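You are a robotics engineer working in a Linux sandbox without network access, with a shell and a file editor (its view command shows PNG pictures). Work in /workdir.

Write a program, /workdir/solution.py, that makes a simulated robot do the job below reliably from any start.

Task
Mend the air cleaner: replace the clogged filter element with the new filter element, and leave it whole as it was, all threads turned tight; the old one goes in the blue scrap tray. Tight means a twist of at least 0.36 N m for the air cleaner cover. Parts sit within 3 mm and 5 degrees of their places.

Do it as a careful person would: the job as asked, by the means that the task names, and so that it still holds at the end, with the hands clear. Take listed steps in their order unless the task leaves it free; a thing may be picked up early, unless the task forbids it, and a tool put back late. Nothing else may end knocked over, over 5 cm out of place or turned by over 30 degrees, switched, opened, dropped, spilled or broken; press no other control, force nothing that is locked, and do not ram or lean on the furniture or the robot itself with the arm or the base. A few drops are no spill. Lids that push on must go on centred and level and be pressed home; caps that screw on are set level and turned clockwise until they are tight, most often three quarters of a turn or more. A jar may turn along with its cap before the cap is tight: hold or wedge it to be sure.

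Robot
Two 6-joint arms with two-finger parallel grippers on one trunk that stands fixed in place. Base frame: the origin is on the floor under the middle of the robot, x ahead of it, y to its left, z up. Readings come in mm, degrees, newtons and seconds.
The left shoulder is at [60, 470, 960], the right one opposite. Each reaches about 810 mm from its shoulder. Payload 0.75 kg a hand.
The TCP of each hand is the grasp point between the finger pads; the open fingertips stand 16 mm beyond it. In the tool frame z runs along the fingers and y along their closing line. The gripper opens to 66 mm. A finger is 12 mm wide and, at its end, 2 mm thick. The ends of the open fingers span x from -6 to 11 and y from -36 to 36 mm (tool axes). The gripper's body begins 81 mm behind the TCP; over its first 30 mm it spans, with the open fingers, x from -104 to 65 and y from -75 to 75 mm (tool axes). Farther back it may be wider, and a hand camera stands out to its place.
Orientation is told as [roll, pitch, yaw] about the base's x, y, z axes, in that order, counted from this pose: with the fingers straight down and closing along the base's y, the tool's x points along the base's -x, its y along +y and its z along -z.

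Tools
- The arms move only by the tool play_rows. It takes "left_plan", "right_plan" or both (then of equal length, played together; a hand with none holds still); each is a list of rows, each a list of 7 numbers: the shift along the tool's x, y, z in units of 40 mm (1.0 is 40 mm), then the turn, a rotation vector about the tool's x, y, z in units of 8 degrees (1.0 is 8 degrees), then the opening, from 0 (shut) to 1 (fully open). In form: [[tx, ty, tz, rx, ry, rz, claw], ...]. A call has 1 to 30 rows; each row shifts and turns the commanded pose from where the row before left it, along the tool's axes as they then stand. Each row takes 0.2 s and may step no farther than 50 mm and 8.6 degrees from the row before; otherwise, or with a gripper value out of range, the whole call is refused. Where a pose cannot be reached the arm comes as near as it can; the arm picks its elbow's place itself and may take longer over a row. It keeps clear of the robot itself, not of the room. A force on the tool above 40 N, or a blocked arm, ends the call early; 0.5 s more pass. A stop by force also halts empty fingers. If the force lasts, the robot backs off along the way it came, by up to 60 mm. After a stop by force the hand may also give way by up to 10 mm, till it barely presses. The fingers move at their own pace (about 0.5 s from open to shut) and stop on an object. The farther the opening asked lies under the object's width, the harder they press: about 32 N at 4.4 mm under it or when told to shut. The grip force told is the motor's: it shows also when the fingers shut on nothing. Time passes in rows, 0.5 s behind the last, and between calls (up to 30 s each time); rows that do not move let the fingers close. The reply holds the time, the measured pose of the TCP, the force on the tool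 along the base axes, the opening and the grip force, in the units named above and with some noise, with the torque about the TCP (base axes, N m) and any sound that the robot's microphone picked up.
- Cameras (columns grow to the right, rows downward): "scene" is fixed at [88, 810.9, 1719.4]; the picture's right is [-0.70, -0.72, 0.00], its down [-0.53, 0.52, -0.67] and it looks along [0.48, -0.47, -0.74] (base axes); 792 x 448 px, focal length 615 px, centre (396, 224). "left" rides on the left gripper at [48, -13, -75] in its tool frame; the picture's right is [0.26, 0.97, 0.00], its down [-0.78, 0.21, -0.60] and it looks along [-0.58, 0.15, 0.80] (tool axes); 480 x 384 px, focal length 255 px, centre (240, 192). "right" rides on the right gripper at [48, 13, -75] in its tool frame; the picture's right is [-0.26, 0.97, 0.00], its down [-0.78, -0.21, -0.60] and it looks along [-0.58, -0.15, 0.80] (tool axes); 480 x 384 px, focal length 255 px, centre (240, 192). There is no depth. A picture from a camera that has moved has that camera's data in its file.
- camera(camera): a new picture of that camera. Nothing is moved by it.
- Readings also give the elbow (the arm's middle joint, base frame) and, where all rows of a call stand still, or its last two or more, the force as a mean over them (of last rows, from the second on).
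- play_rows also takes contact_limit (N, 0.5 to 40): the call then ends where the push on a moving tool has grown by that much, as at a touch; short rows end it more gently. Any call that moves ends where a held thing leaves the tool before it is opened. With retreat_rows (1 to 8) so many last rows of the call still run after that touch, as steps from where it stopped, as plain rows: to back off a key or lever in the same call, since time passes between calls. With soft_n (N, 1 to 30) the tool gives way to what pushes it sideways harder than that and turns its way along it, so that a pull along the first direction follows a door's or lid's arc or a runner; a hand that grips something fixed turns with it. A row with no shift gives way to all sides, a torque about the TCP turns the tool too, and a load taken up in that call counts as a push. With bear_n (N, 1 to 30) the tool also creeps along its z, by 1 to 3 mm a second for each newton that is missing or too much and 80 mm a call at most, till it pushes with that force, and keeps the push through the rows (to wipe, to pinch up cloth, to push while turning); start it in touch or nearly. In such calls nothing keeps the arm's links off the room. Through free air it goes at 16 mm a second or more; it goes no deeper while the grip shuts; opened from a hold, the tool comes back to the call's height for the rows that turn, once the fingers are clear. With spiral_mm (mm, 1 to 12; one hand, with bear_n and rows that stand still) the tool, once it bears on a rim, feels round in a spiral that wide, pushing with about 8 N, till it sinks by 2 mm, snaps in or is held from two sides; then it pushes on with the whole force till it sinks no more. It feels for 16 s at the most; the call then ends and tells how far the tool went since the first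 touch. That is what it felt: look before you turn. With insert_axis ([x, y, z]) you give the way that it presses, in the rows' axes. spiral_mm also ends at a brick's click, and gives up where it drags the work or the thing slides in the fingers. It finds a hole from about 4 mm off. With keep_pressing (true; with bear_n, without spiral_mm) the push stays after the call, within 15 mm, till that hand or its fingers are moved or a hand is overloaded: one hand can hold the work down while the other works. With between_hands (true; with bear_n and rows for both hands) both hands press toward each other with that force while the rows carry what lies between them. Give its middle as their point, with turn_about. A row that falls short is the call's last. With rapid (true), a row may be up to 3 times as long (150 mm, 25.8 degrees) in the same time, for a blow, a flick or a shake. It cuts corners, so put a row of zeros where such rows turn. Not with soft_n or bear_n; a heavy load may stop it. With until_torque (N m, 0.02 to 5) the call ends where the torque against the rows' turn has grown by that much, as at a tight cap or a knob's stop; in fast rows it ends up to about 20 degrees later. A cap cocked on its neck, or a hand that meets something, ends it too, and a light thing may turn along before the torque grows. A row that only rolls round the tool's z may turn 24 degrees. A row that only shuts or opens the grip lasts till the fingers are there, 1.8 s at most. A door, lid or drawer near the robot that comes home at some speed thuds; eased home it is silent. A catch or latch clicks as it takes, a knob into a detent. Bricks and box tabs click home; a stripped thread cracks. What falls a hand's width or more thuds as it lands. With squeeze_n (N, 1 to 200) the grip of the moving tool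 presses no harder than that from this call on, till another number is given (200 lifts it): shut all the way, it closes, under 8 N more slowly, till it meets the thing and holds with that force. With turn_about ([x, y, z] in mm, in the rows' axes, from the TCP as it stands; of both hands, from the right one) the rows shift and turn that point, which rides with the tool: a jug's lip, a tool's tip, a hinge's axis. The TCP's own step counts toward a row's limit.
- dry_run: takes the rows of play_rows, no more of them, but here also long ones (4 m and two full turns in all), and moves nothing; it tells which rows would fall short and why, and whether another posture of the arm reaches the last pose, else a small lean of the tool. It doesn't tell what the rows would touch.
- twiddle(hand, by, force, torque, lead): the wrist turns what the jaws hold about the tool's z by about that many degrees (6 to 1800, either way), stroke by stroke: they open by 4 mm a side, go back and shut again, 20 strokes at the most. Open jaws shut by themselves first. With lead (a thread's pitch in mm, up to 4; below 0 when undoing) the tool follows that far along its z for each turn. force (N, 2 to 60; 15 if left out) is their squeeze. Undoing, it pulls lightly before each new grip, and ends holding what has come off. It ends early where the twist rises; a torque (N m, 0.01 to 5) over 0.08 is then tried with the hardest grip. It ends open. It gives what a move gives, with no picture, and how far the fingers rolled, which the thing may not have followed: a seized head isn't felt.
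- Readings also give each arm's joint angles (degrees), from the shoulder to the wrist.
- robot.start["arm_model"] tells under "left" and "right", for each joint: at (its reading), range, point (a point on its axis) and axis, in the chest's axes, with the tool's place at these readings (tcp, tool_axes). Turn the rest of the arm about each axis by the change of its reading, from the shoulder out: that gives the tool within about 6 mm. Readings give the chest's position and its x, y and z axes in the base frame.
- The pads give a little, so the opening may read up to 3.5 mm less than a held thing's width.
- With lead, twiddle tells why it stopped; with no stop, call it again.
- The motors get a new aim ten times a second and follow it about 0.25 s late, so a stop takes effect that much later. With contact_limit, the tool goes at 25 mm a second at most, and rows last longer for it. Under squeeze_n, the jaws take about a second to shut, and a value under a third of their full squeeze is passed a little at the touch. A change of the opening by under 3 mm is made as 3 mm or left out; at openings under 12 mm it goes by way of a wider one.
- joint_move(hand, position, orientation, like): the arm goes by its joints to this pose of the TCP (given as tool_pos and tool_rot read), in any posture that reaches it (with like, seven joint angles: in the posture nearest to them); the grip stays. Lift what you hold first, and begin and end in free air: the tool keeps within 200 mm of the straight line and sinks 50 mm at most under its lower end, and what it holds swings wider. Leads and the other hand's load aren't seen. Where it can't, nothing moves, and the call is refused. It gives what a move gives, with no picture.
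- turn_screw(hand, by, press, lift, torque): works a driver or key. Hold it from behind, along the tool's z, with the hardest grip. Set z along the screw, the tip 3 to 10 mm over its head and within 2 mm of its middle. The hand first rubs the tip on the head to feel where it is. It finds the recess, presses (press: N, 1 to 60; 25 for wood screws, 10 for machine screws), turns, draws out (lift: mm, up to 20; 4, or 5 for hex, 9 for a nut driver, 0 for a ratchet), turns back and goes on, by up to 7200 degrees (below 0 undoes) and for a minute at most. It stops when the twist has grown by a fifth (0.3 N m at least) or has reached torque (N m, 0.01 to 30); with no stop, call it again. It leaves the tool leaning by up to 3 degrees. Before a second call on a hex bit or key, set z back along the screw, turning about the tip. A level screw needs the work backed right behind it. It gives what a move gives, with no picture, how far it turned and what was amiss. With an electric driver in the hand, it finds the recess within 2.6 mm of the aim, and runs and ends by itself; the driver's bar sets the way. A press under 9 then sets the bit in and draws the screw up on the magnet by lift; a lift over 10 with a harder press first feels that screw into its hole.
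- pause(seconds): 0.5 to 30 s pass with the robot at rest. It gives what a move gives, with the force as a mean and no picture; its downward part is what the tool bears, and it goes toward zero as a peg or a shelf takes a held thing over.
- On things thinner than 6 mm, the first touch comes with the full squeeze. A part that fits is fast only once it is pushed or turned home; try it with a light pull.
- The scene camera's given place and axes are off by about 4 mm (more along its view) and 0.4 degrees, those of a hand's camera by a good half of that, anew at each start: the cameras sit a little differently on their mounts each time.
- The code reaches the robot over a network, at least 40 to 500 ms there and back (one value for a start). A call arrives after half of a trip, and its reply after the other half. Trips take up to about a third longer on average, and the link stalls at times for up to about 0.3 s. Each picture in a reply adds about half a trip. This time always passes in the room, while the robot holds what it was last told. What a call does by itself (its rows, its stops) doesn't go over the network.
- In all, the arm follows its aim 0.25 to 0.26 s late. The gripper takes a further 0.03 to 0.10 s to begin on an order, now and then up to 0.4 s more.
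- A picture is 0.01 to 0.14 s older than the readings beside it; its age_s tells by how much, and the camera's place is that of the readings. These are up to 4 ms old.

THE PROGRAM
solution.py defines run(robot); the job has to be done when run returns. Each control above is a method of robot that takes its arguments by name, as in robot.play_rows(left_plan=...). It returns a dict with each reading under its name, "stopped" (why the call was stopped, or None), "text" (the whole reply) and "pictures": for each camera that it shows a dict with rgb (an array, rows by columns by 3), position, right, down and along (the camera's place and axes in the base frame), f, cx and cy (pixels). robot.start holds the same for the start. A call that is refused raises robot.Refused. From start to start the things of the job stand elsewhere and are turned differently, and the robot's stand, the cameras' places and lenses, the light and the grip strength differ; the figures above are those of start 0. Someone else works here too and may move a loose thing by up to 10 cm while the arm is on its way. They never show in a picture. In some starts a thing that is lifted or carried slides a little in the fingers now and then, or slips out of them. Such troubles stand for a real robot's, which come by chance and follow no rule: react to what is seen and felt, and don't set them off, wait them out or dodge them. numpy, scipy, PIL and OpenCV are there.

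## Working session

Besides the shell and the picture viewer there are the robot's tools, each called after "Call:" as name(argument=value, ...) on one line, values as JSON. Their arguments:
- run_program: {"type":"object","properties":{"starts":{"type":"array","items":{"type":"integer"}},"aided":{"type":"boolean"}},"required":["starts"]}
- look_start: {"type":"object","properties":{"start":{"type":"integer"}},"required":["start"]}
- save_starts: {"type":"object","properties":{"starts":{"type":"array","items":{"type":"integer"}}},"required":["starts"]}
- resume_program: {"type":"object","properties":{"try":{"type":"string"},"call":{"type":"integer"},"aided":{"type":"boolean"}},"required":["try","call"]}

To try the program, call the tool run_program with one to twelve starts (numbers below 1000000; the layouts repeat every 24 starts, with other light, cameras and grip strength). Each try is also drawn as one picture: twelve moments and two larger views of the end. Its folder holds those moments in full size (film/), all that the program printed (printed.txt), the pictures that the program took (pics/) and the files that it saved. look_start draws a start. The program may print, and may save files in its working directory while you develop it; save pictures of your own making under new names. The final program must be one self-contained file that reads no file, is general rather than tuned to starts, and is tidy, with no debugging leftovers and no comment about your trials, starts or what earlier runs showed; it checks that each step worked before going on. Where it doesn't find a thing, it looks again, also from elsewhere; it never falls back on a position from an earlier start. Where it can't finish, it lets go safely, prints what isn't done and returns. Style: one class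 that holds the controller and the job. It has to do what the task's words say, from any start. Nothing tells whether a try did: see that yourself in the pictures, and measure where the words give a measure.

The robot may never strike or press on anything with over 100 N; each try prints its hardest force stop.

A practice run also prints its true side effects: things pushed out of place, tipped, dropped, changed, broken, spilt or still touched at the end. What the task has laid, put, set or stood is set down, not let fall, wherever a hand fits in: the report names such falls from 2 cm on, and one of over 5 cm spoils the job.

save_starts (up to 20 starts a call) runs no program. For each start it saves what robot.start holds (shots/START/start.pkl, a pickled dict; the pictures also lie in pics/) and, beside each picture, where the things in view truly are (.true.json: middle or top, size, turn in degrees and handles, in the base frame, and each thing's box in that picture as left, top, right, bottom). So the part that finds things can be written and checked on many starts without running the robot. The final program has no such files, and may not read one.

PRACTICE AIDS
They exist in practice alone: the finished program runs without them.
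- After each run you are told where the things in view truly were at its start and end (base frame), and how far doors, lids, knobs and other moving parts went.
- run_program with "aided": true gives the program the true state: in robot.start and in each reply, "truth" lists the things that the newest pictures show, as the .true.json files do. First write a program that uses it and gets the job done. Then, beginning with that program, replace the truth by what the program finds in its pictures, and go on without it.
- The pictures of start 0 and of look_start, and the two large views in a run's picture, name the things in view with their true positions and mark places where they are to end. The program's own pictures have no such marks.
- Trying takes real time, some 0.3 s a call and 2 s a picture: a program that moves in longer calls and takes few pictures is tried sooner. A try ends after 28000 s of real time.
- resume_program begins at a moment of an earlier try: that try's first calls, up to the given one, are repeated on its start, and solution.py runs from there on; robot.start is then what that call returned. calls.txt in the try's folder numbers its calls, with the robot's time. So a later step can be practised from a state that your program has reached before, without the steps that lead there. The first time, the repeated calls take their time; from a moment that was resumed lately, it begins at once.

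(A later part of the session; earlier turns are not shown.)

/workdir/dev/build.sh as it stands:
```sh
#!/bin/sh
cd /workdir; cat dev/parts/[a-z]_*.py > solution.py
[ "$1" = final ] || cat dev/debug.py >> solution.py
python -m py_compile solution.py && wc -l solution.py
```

```bash
cd /workdir; cat dev/parts/d_arm.py dev/parts/e_plan.py
```

```text
    # ------------------------------------------------------------------------------ the arms

    @staticmethod
    def forward(arm, joints):
        """The tool's pose for the angles of waist, shoulder, elbow and the three wrist joints."""
        waist, shoulder, elbow, twist, pitch, roll = np.moveaxis(joints, -1, 0)
        return (pose(arm.shoulder) @ about(Z, waist) @ about(-Y, shoulder) @ along(X, UPPER_ARM)
                @ about(Y, elbow) @ along(X, FOREARM) @ about(X, twist) @ about(Y, pitch)
                @ about(X, roll) @ along(X, HAND) @ about(-Y, 90) @ DOWN)

    @staticmethod
    def wrist(arm, tools):
        """From the shoulder to the wrist."""
        return origin(tools) - HAND * tools[..., :3, 2] - arm.shoulder

    def inverse(self, arm, tools):
        """The joint angles for tool poses; beyond its reach the arm is nearly stretched."""
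        wrist = self.wrist(arm, tools)
        waist = np.degrees(np.arctan2(wrist[..., 1], wrist[..., 0]))
        rise = np.degrees(np.arctan2(wrist[..., 2], norm(wrist[..., :2], axis=-1)))
        span = np.clip(norm(wrist, axis=-1), 50, UPPER_ARM + FOREARM - 1.5)
        above, below = (np.degrees(np.arccos((a * a + span * span - b * b) / (2 * a * span)))
                        for a, b in ((UPPER_ARM, FOREARM), (FOREARM, UPPER_ARM)))
        rest = about(Y, rise - below) @ about(-Z, waist) @ tools @ DOWN @ about(Y, 90)
        wrist_joints = np.degrees([np.arctan2(rest[..., 1, 0], -rest[..., 2, 0]),
                                   np.arccos(np.clip(rest[..., 0, 0], -1, 1)),
                                   np.arctan2(rest[..., 0, 1], rest[..., 0, 2])])
        return np.stack([waist, rise + above, above + below, *wrist_joints], -1)

    def reading(self, arm):
        tool = pose(self.readings[f"{arm.name}_tool_pos"])
        tool[:3, :3] = Rotation.from_euler("xyz", self.readings[f"{arm.name}_tool_rot"],
                                           degrees=True).as_matrix()
        return tool @ DOWN

    def tool(self, arm):
        """Where the tool truly is."""
        return self.forward(arm, self.inverse(arm, self.reading(arm)) + arm.errors[:6])

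    def width(self, arm):
        return self.readings[f"{arm.name}_gripper_width"]

    def force(self, arm):
        return self.readings[f"{arm.name}_wrist_force"]

    def twist(self, arm):
        return self.readings[f"{arm.name}_wrist_torque"][2]

    def play(self, arm, commands, **options):
        """Send a row for each commanded pose. Tells why the arm stopped early, if it did."""
        for first in range(0, len(commands), 30):
            path = np.concatenate([[arm.command], commands[first:first + 30]])
            steps = inv(path[:-1]) @ path[1:]
            rows = np.c_[origin(steps) / 40, turn_of(steps) / 8, np.full(len(steps), arm.claw)]
            self.readings = self.robot.play_rows(**{f"{arm.name}_plan": rows.tolist()}, **options)
            arm.command = path[-1]
            stopped = self.readings["stopped"] or next(
                (line for line in self.readings["text"].splitlines() if "short by" in line), None)
            if stopped:
                arm.command, arm.goal, arm.trim = self.reading(arm), self.tool(arm), np.zeros(6)
                arm.adrift = True
                return stopped
        return None

    def anchor(self, arm):
        """After a stop the commanded pose is known only roughly; set it to where the tool is."""
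        position, orientation, joints = (self.readings[f"{arm.name}_{what}"]
                                         for what in ("tool_pos", "tool_rot", "joint angles"))
        arm.command, arm.adrift = self.reading(arm), False
        with suppress(self.robot.Refused):
            self.readings = self.robot.joint_move(hand=arm.name, position=position,
                                                  orientation=orientation, like=joints)

    def drive(self, arm, goals, pace, rest=0, feeling=False):
        """Move by the joints through true tool poses, at so many mm a row at most.

        An early stop is a setback, unless the tool is feeling for a touch; then it is told.
        """
        corners = self.inverse(arm, nudged(np.array(goals), arm.trim)) - arm.errors[:6]
        corners = np.r_[[self.inverse(arm, arm.command)], np.clip(corners, *JOINT_LIMITS)]
        joints = np.concatenate([np.linspace(a, b, 20) for a, b in zip(corners, corners[1:])])
        path = self.forward(arm, joints)
        steps = inv(path[:-1]) @ path[1:]
        times = np.maximum(norm(origin(steps), axis=1) / pace, norm(turn_of(steps), axis=1) / 7.5)
        times = np.r_[0, np.cumsum(times + 1e-6)]
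        ticks = np.linspace(0, times[-1], int(times[-1]) + 2)[1:]
        ticks = np.r_[ticks, np.full(rest, times[-1])]
        joints = np.transpose([np.interp(ticks, times, joint) for joint in joints.T])
        arm.goal = goals[-1]
        stopped = self.play(arm, self.forward(arm, joints))
        self.check_load(arm)
        if stopped and not feeling:
            raise RuntimeError(f"the {arm.name} arm was stopped: {stopped}")
        return stopped

    def check_load(self, arm):
        """Notice from the opening that a held thing has gone, most likely straight down."""
        thing = arm.load
        if thing and self.width(arm) < thing.width - 7:
            x, y, _ = origin(self.tool(arm) @ arm.grasp)
            over_seat = norm(self.seat[:2] - [x, y]) < 25
            thing.pose = pose([x, y, self.seat[2] if over_seat else self.bench])
            arm.load, thing.lost = None, True
            raise RuntimeError(f"the {thing.name} slipped out of the {arm.name} hand")

    def guide(self, arm, goal, pace=6.0, lift_gain=0.7, feeling=False):
        """A short move, with the command trimmed by what the soft joints last fell short."""
        miss = offset(arm.goal, self.tool(arm))
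        gain = np.array([0.7, 0.7, lift_gain * (abs(miss[2]) > 2), 0.6, 0.6, 0.6])
        arm.trim = np.clip(arm.trim + gain * miss, -TRIM_LIMIT, TRIM_LIMIT)
        return self.drive(arm, [goal], pace, feeling=feeling)

    def settle(self, arm, goal, tolerance, height_tolerance=4.0):
        for _ in range(6):
            miss = offset(goal, self.tool(arm))
            if (norm(miss[:2]) < tolerance and abs(miss[2]) < height_tolerance
                    and norm(miss[3:]) < 1):
                return
            self.guide(arm, goal)

    def slide(self, arm, goal, step=10.0):
        """Go straight to a pose in guided steps."""
        start = arm.goal
        change = offset(goal, start)
        count = int(norm(change[:3]) / step) + 1
        for part in np.arange(1, count + 1) / count:
            self.guide(arm, nudged(start, part * change))

    def roll(self, arm, angle, pace=20.0, **options):
        """Turn the tool about its own axis, clockwise as seen from above."""
        count = int(abs(angle) / pace) + 1
        arm.goal = arm.goal @ about(Z, angle)
        return self.play(arm, arm.command @ about(Z, np.arange(1, count + 1) * angle / count),
                         **options)

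    def shut(self, arm, thing):
        """Close the fingers and tell whether they found the thing."""
        arm.claw = 0.0
        self.play(arm, [arm.command], squeeze_n=thing.squeeze)
        excess = self.width(arm) - thing.width
        if self.is_fallen_cover(thing, thing.pose):
            return -3.5 < excess < 38
        if thing is self.cover and excess > 3.5:
            # That is the hub below the wing, so the fingers reach deeper than they seem to.
            thing.grip = min(thing.grip + 1.3, WING_GRIP + 4)
        return abs(excess) < 3.5

    def open(self, arm):
        if arm.load:
            arm.load.pose = self.tool(arm) @ arm.grasp
        arm.claw, arm.load = 1.0, None
        self.play(arm, [arm.command], squeeze_n=200)

    # ------------------------------------------------------------------------------ planning

    def obstacles(self, ignore=()):
        """Upright columns as front, back, right, left, top and rounding; the first is soft."""
        rows = [(0, 2000, -2000, 2000, self.bench, 0), (-500, 182, -2000, 2000, 835, 0)]
        if self.seat is None:
            return np.array([(350, 2000, -2000, 2000, 1020, 0)] + rows, float)
        x, y, z = self.seat
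        rows = [np.r_[np.add(box, [x, x, y, y, z]), 0] for box in [BACKDROP] + ENGINE] + rows
        rows.append((x, x, y, y, z + 4, 48))
        rows.append((x, x, y, y, z + STUD_TOP, 10))
        held = [arm.load for arm in self.arms]
        for thing in self.things:
            if thing.pose is not None and not any(thing is t for t in (*ignore, *held)):
                points = apply(thing.pose, self.hull(thing))
                x, y, _ = points.mean(0)
                radius = norm(points[:, :2] - [x, y], axis=1).max()
                rows.append((x, x, y, y, points[:, 2].max(), radius))
                if thing.name == self.cover.name:
                    x, y, z = origin(thing.pose @ along(Z, 91))
                    rows.append((x, x, y, y, z, 24))
        return np.array(rows, float)

    def hand_points(self):
        """Points on the fingers, their rail, the camera, the bracket opposite and the wrist."""
        fingers = [np.linspace([2, 36 * side, 16], [x, y * side, -78], 6)
                   for side in (-1, 1) for x, y in ((30, 36), (-26, 36), (0, 75))]
        body = [grid(x, [-y, y], z) for x, y, z in (
            ([-26, 26], 77, [-76, -110]), ([-35, 35], 20, [-85, -125]), ([45, 66], 25, [-70, -95]),
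            ([-104], 26, [-92]), ([-118], 26, [-120]), ([-68], 26, [-102, -140]))]
        wrist = [50 * self.spokes(6) - Z * depth for depth in (170, 230)]
        return np.concatenate(fingers + body + wrist)

    @staticmethod
    def gaps(points, obstacles):
        """For stacks of points, the least distance to each obstacle; negative inside it."""
        x, y, z = np.moveaxis(points.astype(np.float32), -1, 0)
        gaps = []
        for front, back, right, left, top, rounding in obstacles.astype(np.float32):
            dx, dy = np.maximum(front - x, x - back), np.maximum(right - y, y - left)
            aside = np.where((dx > 0) & (dy > 0), np.hypot(dx, dy), np.maximum(dx, dy)) - rounding
            above = z - top
            gap = np.where((aside > 0) & (above > 0), np.hypot(aside, above),
                           np.maximum(aside, above))
            gaps.append(gap.min(-1))
        return np.stack(gaps, -1)

    def crowding(self, tools, points, ignore=()):
        """The cost of coming close to things, with points given in the tool's frame."""
        gaps = self.gaps(apply(tools, points), self.obstacles(ignore))
        cost = (np.maximum(36 - gaps, 0) / 10) ** 2
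        return 0.3 * cost[..., 0] + np.sum(cost[..., 1:] + 200 * (gaps[..., 1:] < 2), -1)

    def effort(self, arm, tools, ignore=()):
        """The cost of tool poses: awkward joints, a stretched or folded arm, and crowding."""
        _, shoulder, _, twist, pitch, roll = np.moveaxis(self.inverse(arm, tools), -1, 0)
        span = norm(self.wrist(arm, tools), axis=-1)
        cost = (np.abs(twist) / 40 + np.abs(roll) / 200 + (np.maximum(span - 565, 0) / 25) ** 2
                + (np.maximum(215 - span, 0) / 15) ** 2)
        possible = ((span < REACH + 1) & (span > 135) & (shoulder > 13) & (np.abs(twist) < 80)
                    & (pitch > 15) & (pitch < 120) & (np.abs(roll) < 168))
        cost[~possible] = 1000
        cost[possible] += self.crowding(tools[possible], self.hand_points(), ignore)
        return cost

    @staticmethod
    def stance(arm, point, lean, swing=0, roll=0):
        """The tool at a point, leaning away from the shoulder or in a direction swung from that."""
        away = point - arm.shoulder
        heading = np.degrees(np.arctan2(away[1], away[0])) + swing
        return pose(point) @ about(Z, heading) @ about(-Y, lean) @ DOWN @ about(Z, roll)

    def within_reach(self, arm, tool, pivot):
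        """The tool's pose, tipped about a pivot toward the shoulder as little as will do."""
        axis = unit(np.cross(pivot - arm.shoulder, Z))
        tools = pose(pivot) @ about(axis, np.arange(0, 15, 0.25)) @ pose(-pivot) @ tool
        excess = np.maximum(norm(self.wrist(arm, tools), axis=-1) - REACH, 0)
        return tools[excess.argmin()]

    def travel(self, arm, goal):
        """Go to a pose by the least crowded of some raised paths, with the other arm away."""
        for other in self.arms:
            if other is not arm and norm(origin(other.goal) - origin(self.home(other))) > 60:
                self.route(other, self.home(other))
        self.route(arm, goal)

    def by_distance(self, point):
        return sorted(self.arms, key=lambda arm: norm(arm.shoulder - point))

    def home(self, arm):
        return self.stance(arm, arm.shoulder + [230, 70 * arm.side, 150], 0)

    def route(self, arm, goal):
        if arm.adrift:
            self.anchor(arm)
        points = self.hand_points()
        if arm.load:
            points = np.r_[points, apply(arm.grasp, self.hull(arm.load))]

        def cost(starts, ends, samples):
            path = self.forward(arm, np.linspace(*np.broadcast_arrays(starts, ends), samples))
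            length = norm(np.diff(origin(path), axis=0), axis=-1).sum(0)
            return (length + 10) * (0.5 + self.crowding(path, points).mean(0))

        ends, corners = self.inverse(arm, np.array([arm.goal, goal])), []
        for end in (arm.goal, goal):
            detours = grid([0, 50], [0, 40, 90, 150, 220])
            inward = unit((arm.shoulder - origin(end)) * [1, 1, 0])
            shifts = np.r_[detours @ [inward, Z], [-60 * end[:3, 2], 60 * (Z - end[:3, 2])]]
            corners.append(np.clip(self.inverse(arm, pose(shifts) @ end), *JOINT_LIMITS))
        total = (cost(ends[0], corners[0], 8)[:, None] + cost(corners[1], ends[1], 8)
                 + cost(corners[0][:, None], corners[1], 20))
        first, second = np.unravel_index(total.argmin(), total.shape)
        vias = self.forward(arm, np.array([corners[0][first], corners[1][second]]))
        arm.trim = np.zeros(6)
        self.drive(arm, [*vias, goal], 22 if arm.load else 34, rest=1)

    def look_at(self, arm, point, distance, lean=0, swing=0, roll=0):
        """A picture of a point, with the tool aimed at it as nearly in the given way as can be."""
        leans, swings, extras = grid(np.arange(0, 75, 5), np.arange(-60, 61, 15), [0, 30, 70]).T
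        aim = np.outer(distance + extras, [-0.3, 0, 1]) + 25 * X
        tools = self.stance(arm, point, leans, swings, roll) @ pose(-aim)
        cost = (self.effort(arm, tools) + np.abs(leans - lean) / 10 + np.abs(swings - swing) / 20
                + extras / 30)
        if cost.min() > 100:
            return None
        self.travel(arm, tools[cost.argmin()])
        return self.photograph(arm)

    def plan(self, thing, rests, exact=False):
        """The best arm and grasp for taking a thing and standing it at one of some places."""
        leans, flips = grid(np.arange(0, 91 if lies(thing.pose) else 71, 7.5), [0, 180, -180]).T
        grip = FALLEN_GRIP if self.is_fallen_cover(thing, thing.pose) else thing.grip
        grasps = along(Z, grip) @ about(-Y, leans) @ DOWN @ about(Z, flips)
        sides = spins = about(Z, np.arange(0, 360, 12))
        tilts = [0]
        if lies(thing.pose):
            # It may be left so little tilted that it rocks upright or, failing that, still lying.
            tilts = [0] if exact else [0, 12, 24, 90]
            if thing is not self.cover:
                sides = np.r_[spins, along(Z, thing.height) @ about(X, 180) @ spins]
        elif thing is self.cover:
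            sides = about(Z, [0, 180])
        tilted = along(X, thing.radius) @ about(Y, tilts) @ along(X, -thing.radius)
        rests = (np.array(rests)[:, None, None] @ spins[:, None] @ tilted).reshape(-1, 4, 4)
        # Beyond a moderate lean the camera must be on top to see how the thing sits in the hand.
        handicap = (leans / 12 + 1.5 * (flips != 0)
                    + 100 * exact * (leans > np.where(flips, 46, 31)))
        plans = []
        for arm in self.arms:
            taking, leaving = (
                self.handling(arm, thing, tools, place)
                + 1000 * (self.inverse(arm, tools)[..., 5] * flips < 0)
                for tools, place in ((thing.pose @ sides[:, None] @ grasps, thing.pose),
                                     (rests[:, None] @ grasps, rests[0])))
            leaving += 100 * (1 - rests[:, 2, 2, None])
            cost = taking.min(0) + leaving.min(0) + handicap
            best = cost.argmin()
            plans.append(Record(arm=arm, cost=cost[best], rest=rests[leaving[:, best].argmin()],
                                hold=sides[taking[:, best].argmin()] @ grasps[best],
                                grasp=inv(grasps[best])))
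        return min(plans, key=lambda plan: plan.cost)

    def plan_cover(self):
        """How the nearer arm takes the cover by its wing."""
        holds = along(Z, self.cover.grip) @ DOWN @ about(Z, [0, 180])
        cost = self.handling(self.near, self.cover, self.cover.pose @ holds, self.cover.pose)
        hold = holds[cost.argmin()]
        return Record(arm=self.near, cost=cost.min(), hold=hold, grasp=inv(hold))

    def plan_scrapping(self):
        return self.plan(self.old, [pose([*self.tray.pose[:2, 3], self.bench + 4])])

    def plan_fitting(self):
        return self.plan(self.new, [pose(self.seat + ELEMENT_SEAT * Z)], exact=True)

    def plan_relay(self, thing, planner):
        """How to stand a thing at a spot from which the planner can take it on."""
        place, plans = thing.pose, []
        spots = self.free_spots(thing, self.arms)
        if lies(place):
            spots += self.free_spots(thing, self.by_distance(origin(place))[:1])
        for spot, cost in spots:
            plans.append(self.plan(thing, [spot]))
            thing.pose = spot
            plans[-1].cost = (plans[-1].cost + planner().cost + cost) / 2
            thing.pose = place
        return min(plans, key=lambda plan: plan.cost)

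    def hindrance(self, spot):
        """How awkward the moves of the elements would be with the cover standing at a spot."""
        self.things.append(Record(**{**vars(self.cover), "pose": spot}))
        plans = self.plan_scrapping(), self.plan_fitting(), self.plan(self.new, [self.new.pose])
        self.things.pop()
        return sum(min(plan.cost, 200) for plan in plans)

    def handling(self, arm, thing, tools, place):
        """The cost of taking or leaving a thing at a place with these tool poses."""
        cost = self.effort(arm, tools, [thing])
        hopeful = cost < 100
        lifted = along(Z, self.hover(place)) @ tools[hopeful]
        backed = tools[hopeful] @ along(-Z, 50)
        cost[hopeful] += (self.effort(arm, lifted, [thing]) + self.effort(arm, backed, [thing])) / 2
        return cost

    def on_seat(self, place):
        miss = origin(place) - self.seat
        return norm(miss[:2]) < 25 and abs(miss[2]) < 30

    def hover(self, place):
        """How high a thing is lifted straight up from a place to be clear of it."""
        return STUD_TOP + 13 if self.on_seat(place) else 50

    def free_spots(self, thing, arms):
        """Some bare places on the bench, well away from everything, and how good they are."""
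        spots = grid(self.seat[0] + np.arange(-90, 81, 17), np.arange(-520, 521, 20), [self.bench])
        patch = spots[:, None] + np.r_[65 * self.spokes(12), 30 * self.spokes(6)]
        bare = np.zeros(patch.shape[:2], bool)
        for picture in self.pictures:
            pixels = self.pixels(picture, apply(inv(self.eye(picture)), patch))
            bare |= self.sample(self.woody(picture.rgb) & (picture.blind == 0), pixels)
        others = self.obstacles([thing])
        gaps = self.gaps(spots[:, None], others[others[:, 4] > self.bench])
        distance = np.max([norm((spots - arm.shoulder)[:, :2], axis=1) for arm in arms], 0)
        cost = (np.sum((np.maximum(130 - gaps, 0) / 30) ** 2, 1) + 60 * (1 - bare.mean(1))
                + np.maximum(distance - 480, 0) / 20 + norm(spots - self.seat, axis=1) / 100)
        chosen, limit = [], cost.min() + 8 * len(arms)
        while len(chosen) < 8 and cost.min() < limit:
            chosen.append((pose(spots[cost.argmin()]), cost.min()))
            cost[norm(spots - origin(chosen[-1][0]), axis=1) < 60] = np.inf
        return chosen
```

```bash
cd /workdir; cat dev/parts/f_find.py dev/parts/g_handle.py
```

```text
    # ------------------------------------------------------------------- finding and measuring

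    def is_like(self, fit, thing):
        """Check a fit that another thing might give as well, by the colours within it."""
        fallen = self.is_fallen_cover(thing, fit.pose)
        if not (fallen or thing is self.old or thing is self.new):
            return True
        mask = np.zeros_like(fit.picture.blind)
        self.blot(fit.picture, mask, apply(fit.seen, self.hull(thing)), 0)
        logs = np.log(fit.picture.rgb[mask > fit.picture.blind])
        if fallen:
            return np.percentile(logs @ RED, 25) > 0.3 and self.wing_is_ahead(fit)
        yellow = np.percentile(logs[:, 1] - logs[:, 2], 75) > 0.43
        return yellow == (thing is self.new) or any(thing is arm.load for arm in self.arms)

    def wing_is_ahead(self, fit):
        """Whether a fallen cover's black wing is at the fitted end; if unseen, it faces away."""
        ends = self.pixels(fit.picture, apply(fit.seen, np.outer([73, 79, 85, -4, -10, -16], Z)))
        rgb = self.sample(fit.picture.rgb, ends)
        black = (rgb.max(1) < 130) & (rgb[:, 0] < 1.4 * rgb[:, 2])
        black &= self.sample(fit.picture.blind, ends) == 0
        return black[:3].sum() + (fit.seen[:3, 2] @ origin(fit.seen) > 0) > black[3:].sum()

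    def scan(self, picture, thing, around=None):
        """Search a picture for a thing, standing or lying, near a point or all over the bench."""
        step = 10 if thing is self.tray else 5
        places = grid(np.arange(190, 720, step), np.arange(-620, 620, step), [self.bench])
        if around is not None:
            places = places[norm((places - around)[:, :2], axis=1) < 150]
        upright, raised = about(Z, thing.yaws), places + SEAT_HEIGHT * Z
        if self.seat is None:
            ways = [(raised, upright)]
        else:
            ways = [(places, upright)]
            if thing is not self.tray:
                headings = np.arange(0, 360 if thing is self.cover else 180, 12)
                ways.append((raised[norm(raised - self.seat, axis=1) < 45], upright))
                ways.append((places + thing.radius * Z, about(Z, headings) @ about(Y, 90)))
        for places, turns in ways:
            fit = len(places) and self.spot(picture, thing, places, turns, 0.9 * step)
            if not fit:
                continue
            sight = origin(fit.pose) - origin(self.eye(picture))
            miss = places[0, 2] - fit.pose[2, 3]
            if abs(miss) < 15 + 0.04 * norm(sight):
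                if norm(sight) > 350:
                    fit.pose[:3, 3] += sight * miss / sight[2]
                return fit
        return None

    def survey(self):
        """New pictures of the bench, from the fixed camera and then from both hands."""
        yield self.photograph()
        for arm in self.arms:
            for x, y, swing in ((370, 280, 0), (380, 80, 0), (480, 150, 30), (300, 150, -30),
                                (450, -50, 0), (350, 480, 0)):
                picture = self.look_at(arm, np.array([x, y * arm.side, self.bench]), 340, 20, swing)
                if picture:
                    yield picture
        self.travel(self.arms[0], self.home(self.arms[0]))
        yield self.photograph()

    def glimpses(self, thing):
        """Poses at which the thing seems to be, in one new picture after the other."""
        for picture in self.survey():
            self.pictures.append(picture)
            fit = self.scan(picture, thing)
            if fit:
                yield fit.pose
        raise RuntimeError(f"the {thing.name} is nowhere to be seen")

    def locate(self, thing):
        """Note roughly where a thing is, from the pictures so far or else from new ones."""
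        fit = next(filter(None, (self.scan(picture, thing) for picture in self.pictures)), None)
        thing.pose = fit.pose if fit else next(self.glimpses(thing))

    @staticmethod
    def levelled(place, height=0.0):
        """The upright pose with the same heading and the same point at a height on its axis."""
        heading = np.degrees(np.arctan2(place[1, 0], place[0, 0]))
        return pose(origin(place @ along(Z, height)) - height * Z, heading * Z)

    def observe(self, arm, thing, picture=None):
        """Look closely for a thing where it is thought to be, and note where it is."""
        picture = picture or self.photograph(arm)
        span = np.arange(-12, 13, 4)
        places = origin(thing.pose) + grid(span, span, [-8, 0, 8])
        turns = about(Z, thing.yaws) @ pose(turn=turn_of(thing.pose))
        fit = self.spot(picture, thing, places, turns, lean_doubt=4)
        if not fit or fit.match < 0.75:
            fit = self.best([fit, self.scan(picture, thing, origin(thing.pose))])
        thing.lost = not fit
        if fit:
            alike = fit.pose @ about(Z, np.arange(0, 360, thing.symmetry))
            fit.pose = alike[np.argmax(alike[:, :3, 0] @ thing.pose[:3, 0])]
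            # Seen from above, a top's place is much surer than a slight lean.
            upright = fit.pose[2, 2] > np.cos(np.radians(10))
            thing.pose = self.levelled(fit.pose, thing.height) if upright else fit.pose
        return fit

    def check_hold(self, arm):
        """See how the held thing sits in the fingers, in which it may have slid or tipped."""
        picture, thing = self.photograph(arm), arm.load
        tool = self.tool(arm)
        span = np.arange(-15, 16, 3)
        places = apply(tool, grid(span, [0], span))
        fits = []
        for tips in ([0], np.arange(-32, 33, 8)):
            for tip in tips:
                held = about(Y, tip) @ arm.grasp
                turn = pose(turn=turn_of(tool @ held))
                fits.append(self.spot(picture, thing, places + tool[:3, :3] @ origin(held),
                                      turn[None], 3, lean_doubt=5))
            fit = self.best(fits)
            if fit and fit.match > 0.75:
                break
        if fit:
            arm.grasp = inv(tool) @ fit.pose
        return fit

    def tray_moved(self, arm):
        """Whether the picture past the load has wood where the tray was, or blue beside that."""
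        picture = self.photograph(arm)
        view = inv(self.eye(picture)) @ self.tray.pose
        inner, outer = np.zeros((2, *picture.blind.shape), np.uint8)
        for mask, margin in ((inner, -22), (outer, 18)):
            corners = grid([-1, 1], [-1, 1], [0, 1]) * [74 + margin, 59 + margin, 30]
            self.blot(picture, mask, apply(view, corners), 0)
        around = np.zeros_like(inner)
        self.blot(picture, around, apply(view, grid([-125, 125], [-110, 110], [0])), 0)
        shown = self.blind_spots(picture, self.tray) == 0
        blue, wood = shown & (self.tint(picture, BLUE) > 0.2), shown & self.woody(picture.rgb)
        amiss = np.sum(wood & (inner > 0)) + np.sum(blue & (around > outer))
        return amiss > 400 + 0.05 * np.sum(blue & (outer > 0))

    def inspect(self, thing):
        """Measure a thing from close by: where it was last, or else wherever it is glimpsed."""
        for guess in chain([thing.pose], self.glimpses(thing)):
            thing.pose = guess
            middle = origin(guess @ along(Z, thing.height / 2))
            for arm in self.by_distance(middle):
                picture = self.look_at(arm, middle, 90 + 1.6 * thing.radius, 15)
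                if picture and self.observe(arm, thing, picture):
                    return

    def note_sighting(self, fit):
        """Fit the arms' errors and the seat's place anew, with one more view of the cover."""
        keep = np.eye(6)
        keep[3:, 3:] -= np.outer(fit.seen[:3, 2], fit.seen[:3, 2])
        spread = keep @ fit.spread @ keep + np.diag([0.3 ** 2] * 3 + [0.25 ** 2] * 3)
        fit.weight = inv(np.linalg.cholesky(spread))
        self.sightings.append(fit)

        def misfit(values):
            errors, seat = values[:24].reshape(2, 12), values[24:]
            misses = [(errors / DOUBT).ravel()]
            for arm, own in zip(self.arms, errors):
                fits = [fit for fit in self.sightings if fit.picture.arm is arm]
                if fits:
                    joints = np.array([fit.picture.joints for fit in fits])
                    seen = np.array([fit.seen for fit in fits])
                    expected = inv(self.hand_eye(arm, joints, own)) @ pose(seat)
                    miss = np.c_[origin(expected) - origin(seen),
                                 np.degrees(np.cross(seen[:, :3, 2], expected[:, :3, 2]))]
                    misses += [fit.weight @ row for fit, row in zip(fits, miss)]
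            return np.concatenate(misses)

        values = np.concatenate([arm.errors for arm in self.arms] + [self.seat])
        result = least_squares(misfit, values, loss="soft_l1", f_scale=2, max_nfev=40)
        values, self.misfit = result.x, result.fun
        for arm, errors in zip(self.arms, values[:24].reshape(2, 12)):
            arm.goal = self.forward(arm, self.inverse(arm, arm.goal) + (errors - arm.errors)[:6])
            arm.errors = errors
        self.seat = values[24:]
        self.bench = self.seat[2] - SEAT_HEIGHT
        self.cover.pose = self.levelled(self.eye(fit.picture) @ fit.seen)
        self.cover.pose[:3, 3] = self.seat

    def calibrate(self, arm):
        """Learn an arm's errors from views of the cover while that is still screwed down."""
        views = [(130, 20, 0, 0), (85, 35, 30 * arm.side, 0), (85, 35, -45 * arm.side, 0),
                 (75, 0, 0, 110), (75, 0, 0, -110), (60, 0, 0, 0),
                 (110, 25, 0, 60), (110, 25, 0, -60), (160, 10, 0, 0)]
        for distance, lean, swing, roll in views:
            if sum(fit.picture.arm is arm for fit in self.sightings) >= 6:
                return
            picture = self.look_at(arm, self.seat + 66 * Z, distance, lean, swing, roll)
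            fit = picture and self.observe(arm, self.cover, picture)
            if fit:
                self.pictures.append(picture)
                self.note_sighting(fit)
        if sum(fit.picture.arm is arm for fit in self.sightings) < 4:
            raise RuntimeError(f"the {arm.name} hand had too few good views of the cover")

    # ------------------------------------------------------------------------------ handling

    def backed(self, arm, tool, distance):
        return self.within_reach(arm, tool @ along(-Z, distance), origin(tool))

    def holding(self, arm, place):
        """The tool pose that holds the load at a place, tipped a little if the reach needs it."""
        return self.within_reach(arm, place @ inv(arm.grasp), origin(place))

    def approach(self, arm, thing, hold):
        """Bring the open fingers round a thing; gives up if that is not where it was."""
        planned = thing.pose
        self.travel(arm, self.backed(arm, planned @ hold, 85))
        for distance in (50, 0):
            if not self.observe(arm, thing):
                return False
            change = offset(thing.pose @ hold, planned @ hold)
            if (norm(change[:3]) > 28 or norm(change[3:]) > 15
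                    or self.effort(arm, np.array([thing.pose @ hold]), [thing])[0] > 2 * AWKWARD):
                return False
            goal = self.backed(arm, thing.pose @ hold, distance)
            self.slide(arm, goal, 12 if distance else 9)
            self.settle(arm, goal, 1.2, 3)
            if norm(offset(goal, self.tool(arm))[:3]) > 10:
                raise RuntimeError(f"the {arm.name} arm does not get to the {thing.name}")
        return True

    def pick(self, thing, planner):
        """Take a thing by the grasp that the planner gives, and lift it clear.

        Where the planner has no good grasp, the thing is first stood at a handier place.
        """
        for _ in range(6):
            if thing.lost:
                self.inspect(thing)
            plan = planner()
            relayed = plan.cost > AWKWARD
            if relayed:
                plan = self.plan_relay(thing, planner)
            if plan.cost > AWKWARD:
                thing.lost = True
                raise RuntimeError(f"no hand can get at the {thing.name}")
            arm = plan.arm
            if not self.approach(arm, thing, plan.hold):
                continue
            if not self.shut(arm, thing):
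                self.let_go(arm)
                continue
            arm.load, arm.grasp = thing, plan.grasp
            self.lift(arm)
            if not relayed:
                return plan
            self.carry(arm, plan.rest)
            self.set_down(arm, plan.rest)
            thing.lost = True
        raise RuntimeError(f"the {thing.name} could not be gripped")

    def lift(self, arm):
        """Raise the load straight up until it is clear of where it stood."""
        start = arm.goal @ arm.grasp
        for height in np.linspace(0, self.hover(start), 8)[1:]:
            self.guide(arm, self.holding(arm, along(Z, height) @ start), 8)

    def let_go(self, arm):
        """Open and draw back; a small rise comes first, or friction would make the hand dip."""
        self.open(arm)
        arm.goal = along(Z, self.tool(arm)[2, 3] - arm.goal[2, 3]) @ arm.goal
        self.settle(arm, self.backed(arm, along(Z, 10) @ arm.goal, 0), 4, 7)
        self.slide(arm, self.backed(arm, arm.goal, 48), 17)

    def lower(self, arm, rest, tolerance, clear=14):
        """Lower the load onto a place until it is borne, feeling its way for the last stretch."""
        def above(height):
            return self.holding(arm, along(Z, height) @ rest)

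        thing, top = arm.load, self.hover(rest)
        if not self.check_hold(arm) and self.on_seat(rest):
            raise RuntimeError(f"the {thing.name} cannot be made out in the {arm.name} hand")
        self.slide(arm, above(top))
        self.settle(arm, above(top), 2 * tolerance, 6)
        if norm(offset(above(top), self.tool(arm))[:2]) > 8:
            raise RuntimeError(f"the {arm.name} arm does not get the {thing.name} over its place")
        for height in np.linspace(top, clear + 4, int((top - clear) / 12) + 2)[1:]:
            self.guide(arm, above(height))
            if self.force(arm)[2] > 14:
                raise RuntimeError(f"the {thing.name} met something on its way down")
        self.check_hold(arm)
        self.guide(arm, above(clear))
        self.settle(arm, above(clear), tolerance)
        forces = [2.0, 4.0]
        for height in np.arange(clear - 3, -25, -3):
            stopped = self.guide(arm, above(height), 3, lift_gain=0, feeling=True)
            gap = origin(self.tool(arm) @ arm.grasp)[2] - rest[2, 3]
            if stopped or self.force(arm)[2] > np.median(forces) + (5 if gap < 4 else 10):
                break
            forces.append(self.force(arm)[2])
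        if gap > 13:
            raise RuntimeError(f"the {thing.name} does not come down to its place")

    def carry(self, arm, rest):
        self.travel(arm, self.holding(arm, along(Z, self.hover(rest) + 12) @ rest))

    def set_down(self, arm, rest, tolerance=3.0, clear=14):
        self.lower(arm, rest, tolerance, clear)
        self.guide(arm, along(Z, 3) @ arm.goal, lift_gain=0)
        self.let_go(arm)

    def put_aside(self, arm):
        """Stand the load on a free part of the bench."""
        thing, choices = arm.load, []
        for spot, cost in self.free_spots(thing, [arm]):
            rests = spot @ about(Z, np.arange(0, 360, 12))
            costs = self.handling(arm, thing, rests @ inv(arm.grasp), spot)
            if thing is self.cover:
                cost += self.hindrance(spot)
            choices.append((cost + costs.min(), rests[costs.argmin()]))
        _, rest = min(choices, key=lambda choice: choice[0])
        self.carry(arm, rest)
        self.set_down(arm, rest)

    # -------------------------------------------------------------------------- the cover's thread

    def wing_grip(self, arm, roll):
        """The tool pose on the wing of the cover on the stud, with the wrist near some roll."""
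        centred = self.levelled(self.cover.pose, self.cover.height)
        centred[:2, 3] = self.seat[:2]
        tools = centred @ along(Z, self.cover.grip) @ DOWN @ about(Z, [0, 180])
        return tools[np.abs(self.inverse(arm, tools)[:, 5] - roll).argmin()]

    def gauge_cover(self, arm):
        """Look at the cover on the stud; tells how high it stands above its seat."""
        if not self.observe(arm, self.cover) or not self.on_seat(self.cover.pose):
            raise RuntimeError("the cover was not seen on the air cleaner")
        return self.cover.pose[2, 3] - self.seat[2]

    def grip_wing(self, arm):
        """Take the wing from where the open fingers are; tells how high the cover stands."""
        for raised in (0, 2, -3, 4):
            height = self.gauge_cover(arm)
            goal = along(Z, raised) @ self.wing_grip(arm, self.wrist_roll(arm))
            self.slide(arm, goal)
            self.settle(arm, goal, 1.2, 2.5)
            if self.shut(arm, self.cover):
                return height
            self.open(arm)
        raise RuntimeError("the cover's wing could not be gripped")

    def wrist_roll(self, arm):
        return self.inverse(arm, arm.command)[5]

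    def comes_free(self, arm):
        """Pull lightly on the gripped cover and tell whether it rises."""
        start, height = arm.goal, self.tool(arm)[2, 3]
        for pull in range(6, 35, 4):
            goal = self.within_reach(arm, along(Z, pull) @ start, self.seat)
            stopped = self.guide(arm, goal, lift_gain=0, feeling=True)
            if stopped or self.force(arm)[2] < -11.5 or norm(self.force(arm)) > 28:
                break
            if self.tool(arm)[2, 3] > height + 6:
                return True
        self.guide(arm, start, lift_gain=0, feeling=True)
        return False

    def unscrew(self, arm):
        """Turn the cover counterclockwise, half a turn at a time, until it can be lifted."""
        self.travel(arm, self.backed(arm, self.wing_grip(arm, 60), 45))
        height = self.grip_wing(arm)
        if height > 3 and self.comes_free(arm):
            return
        for stroke in range(24):
            blocked = self.roll(arm, -90 - self.wrist_roll(arm))
            if not blocked and (height > 3 or stroke > 7) and self.comes_free(arm):
                return
            self.open(arm)
            self.roll(arm, 90 - self.wrist_roll(arm))
            height = self.grip_wing(arm)
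        raise RuntimeError("the cover does not come off")

    def pull_tight(self, arm):
        """Turn on by small steps and tell whether the twist rises to what is wanted."""
        for step in range(25):
            self.roll(arm, 2)
            if self.twist(arm) > TWIST:
                return True
            if step > 7 and self.twist(arm) < TWIST / 2:
                break
        return False

    def screw_down(self, arm):
        """Turn the gripped cover clockwise, half a turn at a time; tells whether it got tight."""
        for stroke in range(18):
            while self.wrist_roll(arm) < 80:
                resisted = self.roll(arm, 90 - self.wrist_roll(arm), 8, until_torque=0.15)
                if resisted and self.pull_tight(arm):
                    return True
            self.open(arm)
            self.roll(arm, -180)
            if self.grip_wing(arm) > 3.5 and stroke > 7:
                break
        return False
```

```bash
cd /workdir; cat dev/parts/h_job.py; ls runs | tail -20
```

```text
    # ------------------------------------------------------------------------------- the job
    # Each step starts from where the things are now, so it can be taken again after a setback.

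    def take_stock(self):
        """Find the parts and calibrate both arms."""
        self.seat, self.sightings = None, []
        self.locate(self.cover)
        self.seat = origin(self.cover.pose)
        self.near, far = self.by_distance(self.seat)
        self.calibrate(far)
        self.calibrate(self.near)
        self.as_found, self.old.pose = self.cover.pose, pose(self.seat + ELEMENT_SEAT * Z)
        self.locate(self.tray)
        self.locate(self.new)
        self.inspect(self.new)

    def take_cover_off(self):
        if self.cover.lost:
            self.inspect(self.cover)
        if self.on_seat(self.cover.pose):
            self.unscrew(self.near)
            self.near.load, self.near.grasp = self.cover, inv(along(Z, self.cover.grip) @ DOWN)
            self.lift(self.near)
        else:
            self.pick(self.cover, self.plan_cover)
        self.put_aside(self.near)

    def is_scrapped(self):
        middle = self.old.pose @ along(Z, self.old.height / 2)
        across = np.abs(origin(inv(self.tray.pose) @ middle)[:2])
        return np.all(across < [50, 35]) and middle[2, 3] < self.bench + 44

    def scrap_old_element(self):
        self.inspect(self.tray)
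        if self.old.lost or self.is_scrapped():
            self.inspect(self.old)
        if self.is_scrapped():
            return
        plan = self.pick(self.old, self.plan_scrapping)
        self.carry(plan.arm, plan.rest)
        if self.tray_moved(plan.arm):
            raise RuntimeError("the scrap tray is no longer where it was")
        self.set_down(plan.arm, plan.rest, clear=self.tray.height + 5)
        if not (self.observe(plan.arm, self.old) and self.is_scrapped()):
            self.inspect(self.old)
        if not self.is_scrapped():
            raise RuntimeError("the clogged element did not come to stand in the tray")

    def is_fitted(self):
        miss = origin(self.new.pose) - self.seat - ELEMENT_SEAT * Z
        return self.new.pose[2, 2] > 0.99 and norm(miss[:2]) < 4 and abs(miss[2]) < 2.7

    def fit_new_element(self):
        if self.new.lost or self.on_seat(self.new.pose):
            self.inspect(self.new)
        if self.is_fitted():
            return
        plan = self.pick(self.new, self.plan_fitting)
        self.carry(plan.arm, plan.rest)
        self.set_down(plan.arm, plan.rest, 0.7)
        if not (self.observe(plan.arm, self.new) and self.is_fitted()):
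            self.inspect(self.new)
        if not self.is_fitted():
            raise RuntimeError("the new element does not sit flat on its seat")

    def put_cover_on(self):
        arm = self.near
        if self.cover.lost:
            self.inspect(self.cover)
        if self.on_seat(self.cover.pose):
            self.travel(arm, self.backed(arm, self.wing_grip(arm, -60), 45))
            self.grip_wing(arm)
        else:
            self.pick(self.cover, self.plan_cover)
            self.cover.pose = self.as_found
            rest = self.wing_grip(arm, -70) @ arm.grasp
            self.carry(arm, rest)
            self.lower(arm, along(Z, 5) @ rest, 0.7)
            self.cover.pose, arm.load = self.tool(arm) @ arm.grasp, None
        tight = self.screw_down(arm)
        self.let_go(arm)
        if not tight or self.gauge_cover(arm) > 2:
            self.steps[:0] = [self.take_cover_off, self.fit_new_element]
            raise RuntimeError("the cover does not screw down to its seat")

    def clear_hands(self):
        for arm in self.arms:
            if norm(origin(arm.goal) - origin(self.home(arm))) > 60:
                self.route(arm, self.home(arm))

    def recover(self):
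        """Stand aside whatever is held, and draw the open hands back."""
        for arm in self.arms:
            if arm.load:
                self.lift(arm)
                self.put_aside(arm)
            elif arm.claw < 1:
                self.let_go(arm)

    def run(self):
        self.steps = [self.take_stock, self.take_cover_off, self.scrap_old_element,
                      self.fit_new_element, self.put_cover_on, self.scrap_old_element,
                      self.clear_hands]
        setbacks = 0
        while self.steps and setbacks < 10:
            try:
                if setbacks:
                    self.recover()
                self.steps[0]()
                self.steps.pop(0)
            except (RuntimeError, self.robot.Refused) as trouble:
                print(f"Setback: {trouble}.")
                setbacks += 1
        if not self.steps:
            print("Done: the new element is in, the cover tight, the old element in the tray.")
            return
        for step in (self.recover, self.recover, self.clear_hands):
            with suppress(RuntimeError, self.robot.Refused):
                step()
        names = dict.fromkeys(step.__name__.replace("_", " ") for step in self.steps[:-1])
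        print("Not done:", ", ".join(names) or "clear hands")


def run(robot):
    AirCleanerJob(robot).run()
018_start49
018_start50
018_start51
018_start53
018_start54
018_start55
019_start56
019_start57
019_start58
019_start59
019_start60
019_start61
019_start62
019_start63
019_start64
019_start65
019_start66
019_start69
020_start56
021_start56
```

```bash
cd /workdir; dev/build.sh; cat dev/topple_dbg.py >> solution.py; cat dev/sum.sh; grep -n "body" runs/021_start56/out.txt | head -5 | cut -c1-400; grep -n "PLAN" runs/021_start56/out.txt | head
```

```text
1370 solution.py
#!/bin/sh
for r in "$@"; do echo "== $r"; grep -E "^(PLAN|STEP|TRAY moved True|LAG|TOUCH|HOLD)" $r/out.txt | sed -E 's/ from \[.*//; s/^LAG (\[[^]]*\]).*/LAG \1/; s/ +/ /g; s/ element//; s/HOLD True/H/; s/change/d/' | tr '\n' ';' | cut -c1-1500; echo; done
65:  31 l slide/approach/pick/put_cover_on t447 [-135.   425.2  -25. ] err [-0. -0. -0.  0. -0. -0.] trim [0. 0. 0.] j7 -147 F [0.7, 0.6, 3.7] Tz -0.07 w 65.6 0.0 left hand out of reach, approached as far as the arm can: row 2 (row 2: the arm would meet the robot's body; short by 3.0 mm and 0.0 degrees)
86:  40 l slide/approach/pick/put_cover_on t457 [-135.7  424.1  -25.6] err [-0. -0. -0. -0. -0.  0.] trim [0. 0. 0.] j7 -152 F [1.3, 0.5, 4.3] Tz -0.06 w 65.6 0.1 left hand out of reach, approached as far as the arm can: row 2 (row 2: the arm would meet the robot's body; short by 4.0 mm and 0.0 degrees)
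107:  49 l slide/approach/pick/put_cover_on t467 [-136.3  421.1  -26.5] err [-0. -0. -0. -0. -0. -0.] trim [0. 0. 0.] j7 -157 F [1.2, 1.0, 4.4] Tz -0.05 w 65.6 0.0 left hand out of reach, approached as far as the arm can: row 1 (row 1: the arm would meet the robot's body; short by 6.0 mm and 0.0 degrees)
128:  58 l slide/approach/pick/put_cover_on t477 [-136.5  421.5  -26.7] err [-0. -0. -0.  0. -0.  0.] trim [0. 0. 0.] j7 -160 F [1.5, 0.5, 4.3] Tz -0.12 w 65.6 0.1 left hand out of reach, approached as far as the arm can: row 1 (row 1: the arm would meet the robot's body; short by 6.0 mm and 0.0 degrees)
162:  68 l slide/approach/pick/put_cover_on t490 [-135.1  421.5  -25.8] err [-0. -0. -0. -0.  0. -0.] trim [0. 0. 0.] j7 -157 F [0.5, 0.3, 4.0] Tz -0.06 w 65.6 0.0 left hand out of reach, approached as far as the arm can: row 2 (row 2: the arm would meet the robot's body; short by 5.0 mm and 0.0 degrees)
12:PLAN cover left cost 162.3 lean 90 from [-72.2 417.2 -76.7] to [ -86.5 -117.6  -96.3]
13:PLAN cover left cost 169.9 lean -90 from [-72.2 417.2 -76.7] to [-102.7 -138.6  -72. ]
14:PLAN cover left cost 55.8 lean 90 from [-72.2 417.2 -76.7] to [-92.4  99.8 -96.3]
15:PLAN cover left cost 154.3 lean 90 from [-72.2 417.2 -76.7] to [-94.3 -16.8 -72. ]
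16:PLAN cover left cost 48.0 lean 90 from [-72.2 417.2 -76.7] to [  62.9  421.5 -104.5]
17:PLAN cover left cost 47.3 lean 90 from [-72.2 417.2 -76.7] to [  11.7  461.5 -104.5]
18:PLAN cover left cost 48.8 lean 90 from [-72.2 417.2 -76.7] to [  80.1  361.5 -104.5]
19:PLAN cover left cost 48.1 lean 90 from [-72.2 417.2 -76.7] to [  80.1  481.5 -104.5]
20:PLAN cover left cost 162.3 lean 90 from [-72.2 417.2 -76.7] to [ -86.5 -117.6  -96.3]
21:PLAN cover left cost 55.8 lean 90 from [-72.2 417.2 -76.7] to [-92.4  99.8 -96.3]
```

Call:
run_program(starts=[0,1,2,3,4,6])

```text
start 0: the program ran to its end; ended at 585 s after 293 calls; force stops 0; side effects: intake cover on the floor; picture: runs/022_start0/film.png
truly, at the start (base frame, mm): new filter element middle [518.0, -96.0, 771.0], turned -20.0 degrees; air cleaner cover middle [470.0, 140.0, 900.0], turned -90.0 degrees; intake scrap top [443.0, 313.0, 744.0], turned -117.0 degrees; blue scrap tray middle [443.0, 313.0, 755.0], turned -117.0 degrees
truly, at the end (base frame, mm): new filter element middle [561.0, -4.0, 769.0], turned 30.0 degrees; clogged filter element middle [442.0, 313.0, 775.0], turned -175.0 degrees
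Setback: the cover is nowhere to be seen.
Setback: no hand can get at the new element.
Setback: no hand can get at the new element.
Setback: no hand can get at the new element.
Setback: no hand can get at the new element.
Setback: no hand can get at the new element.
Setback: no hand can get at the new element.
Setback: no hand can get at the new element.
Setback: no hand can get at the new element.
Setback: no hand can get at the new element.
Not done: fit new element, put cover on, scrap old element

start 1: the program ran to its end; ended at 721 s after 365 calls; force stops 0; side effects: none; picture: runs/022_start1/film.png
truly, at the start (base frame, mm): new filter element middle [288.0, -180.0, 771.0], turned -71.0 degrees; air cleaner cover middle [370.0, 40.0, 900.0], turned -90.0 degrees; intake scrap top [454.0, 310.0, 744.0], turned -120.0 degrees; blue scrap tray middle [454.0, 310.0, 755.0], turned -120.0 degrees
truly, at the end (base frame, mm): air cleaner cover middle [247.0, 519.0, 781.0], turned 101.0 degrees; clogged filter element middle [455.0, 308.0, 775.0], turned -42.0 degrees; intake scrap top [454.0, 310.0, 744.0], turned -120.0 degrees
Setback: the cover is nowhere to be seen.
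Setback: no hand can get at the cover.
Setback: no hand can get at the cover.
Setback: no hand can get at the cover.
Setback: no hand can get at the cover.
Setback: no hand can get at the cover.
Setback: no hand can get at the cover.
Setback: no hand can get at the cover.
Setback: no hand can get at the cover.
Setback: no hand can get at the cover.
Not done: put cover on, scrap old element

start 2: the program ran to its end; ended at 2890 s after 1001 calls; force stops 0; side effects: none; picture: runs/022_start2/film.png
truly, at the start (base frame, mm): new filter element middle [511.0, -83.0, 771.0], turned 1.0 degrees; air cleaner cover middle [370.0, -160.0, 900.0], turned -90.0 degrees; intake scrap top [343.0, 94.0, 744.0], turned -71.0 degrees; blue scrap tray middle [343.0, 94.0, 755.0], turned -71.0 degrees
truly, at the end (base frame, mm): new filter element middle [369.0, -160.0, 883.0], turned 90.0 degrees; air cleaner cover middle [302.0, -481.0, 778.0], turned -102.0 degrees; clogged filter element middle [340.0, 89.0, 775.0], turned 29.0 degrees
Setback: the cover is nowhere to be seen.
Setback: the cover is nowhere to be seen.
Setback: the cover is nowhere to be seen.
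Setback: the cover is nowhere to be seen.
Setback: the cover is nowhere to be seen.
Setback: the cover could not be gripped.
Setback: the cover does not come down to its place.
Setback: the cover does not come down to its place.
Setback: the cover does not come down to its place.
Setback: the cover is nowhere to be seen.
Not done: put cover on, scrap old element

start 3: the program ran to its end; ended at 637 s after 483 calls; force stops 0; side effects: none; picture: runs/022_start3/film.png
truly, at the start (base frame, mm): new filter element middle [384.0, 112.0, 771.0], turned 146.0 degrees; air cleaner cover middle [420.0, 40.0, 900.0], turned -90.0 degrees; intake scrap top [389.0, 274.0, 744.0], turned -60.0 degrees; blue scrap tray middle [389.0, 274.0, 755.0], turned -60.0 degrees
truly, at the end (base frame, mm): air cleaner cover middle [420.0, 40.0, 900.0], turned 88.0 degrees; clogged filter element middle [389.0, 272.0, 775.0], turned -114.0 degrees; intake scrap top [389.0, 274.0, 744.0], turned -60.0 degrees
Done: the new element is in, the cover tight, the old element in the tray.

start 4: the program ran to its end; ended at 493 s after 299 calls; force stops 0; side effects: none; picture: runs/022_start4/film.png
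truly, at the start (base frame, mm): new filter element middle [546.0, -169.0, 771.0], turned 18.0 degrees; air cleaner cover middle [470.0, 90.0, 900.0], turned -90.0 degrees; intake scrap top [448.0, 364.0, 744.0], turned -108.0 degrees; blue scrap tray middle [448.0, 364.0, 755.0], turned -108.0 degrees
truly, at the end (base frame, mm): 
Setback: no hand can get at the cover.
Setback: no hand can get at the cover.
Setback: no hand can get at the cover.
Setback: no hand can get at the cover.
Setback: no hand can get at the cover.
Setback: no hand can get at the cover.
Setback: no hand can get at the cover.
Setback: no hand can get at the cover.
Setback: no hand can get at the cover.
Setback: no hand can get at the cover.
Not done: put cover on, scrap old element

start 6: the program ran to its end; ended at 719 s after 495 calls; force stops 0; side effects: none; picture: runs/022_start6/film.png
truly, at the start (base frame, mm): new filter element middle [364.0, -117.0, 771.0], turned -116.0 degrees; air cleaner cover middle [320.0, 90.0, 900.0], turned -90.0 degrees; intake scrap top [439.0, 373.0, 744.0], turned -65.0 degrees; blue scrap tray middle [439.0, 373.0, 755.0], turned -65.0 degrees
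truly, at the end (base frame, mm): air cleaner cover middle [320.0, 90.0, 900.0], turned 87.0 degrees; clogged filter element middle [441.0, 374.0, 775.0], turned -103.0 degrees; intake scrap top [439.0, 373.0, 744.0], turned -65.0 degrees; blue scrap tray middle [439.0, 373.0, 755.0], turned -65.0 degrees
Setback: no hand can get at the cover.
Done: the new element is in, the cover tight, the old element in the tray.
```

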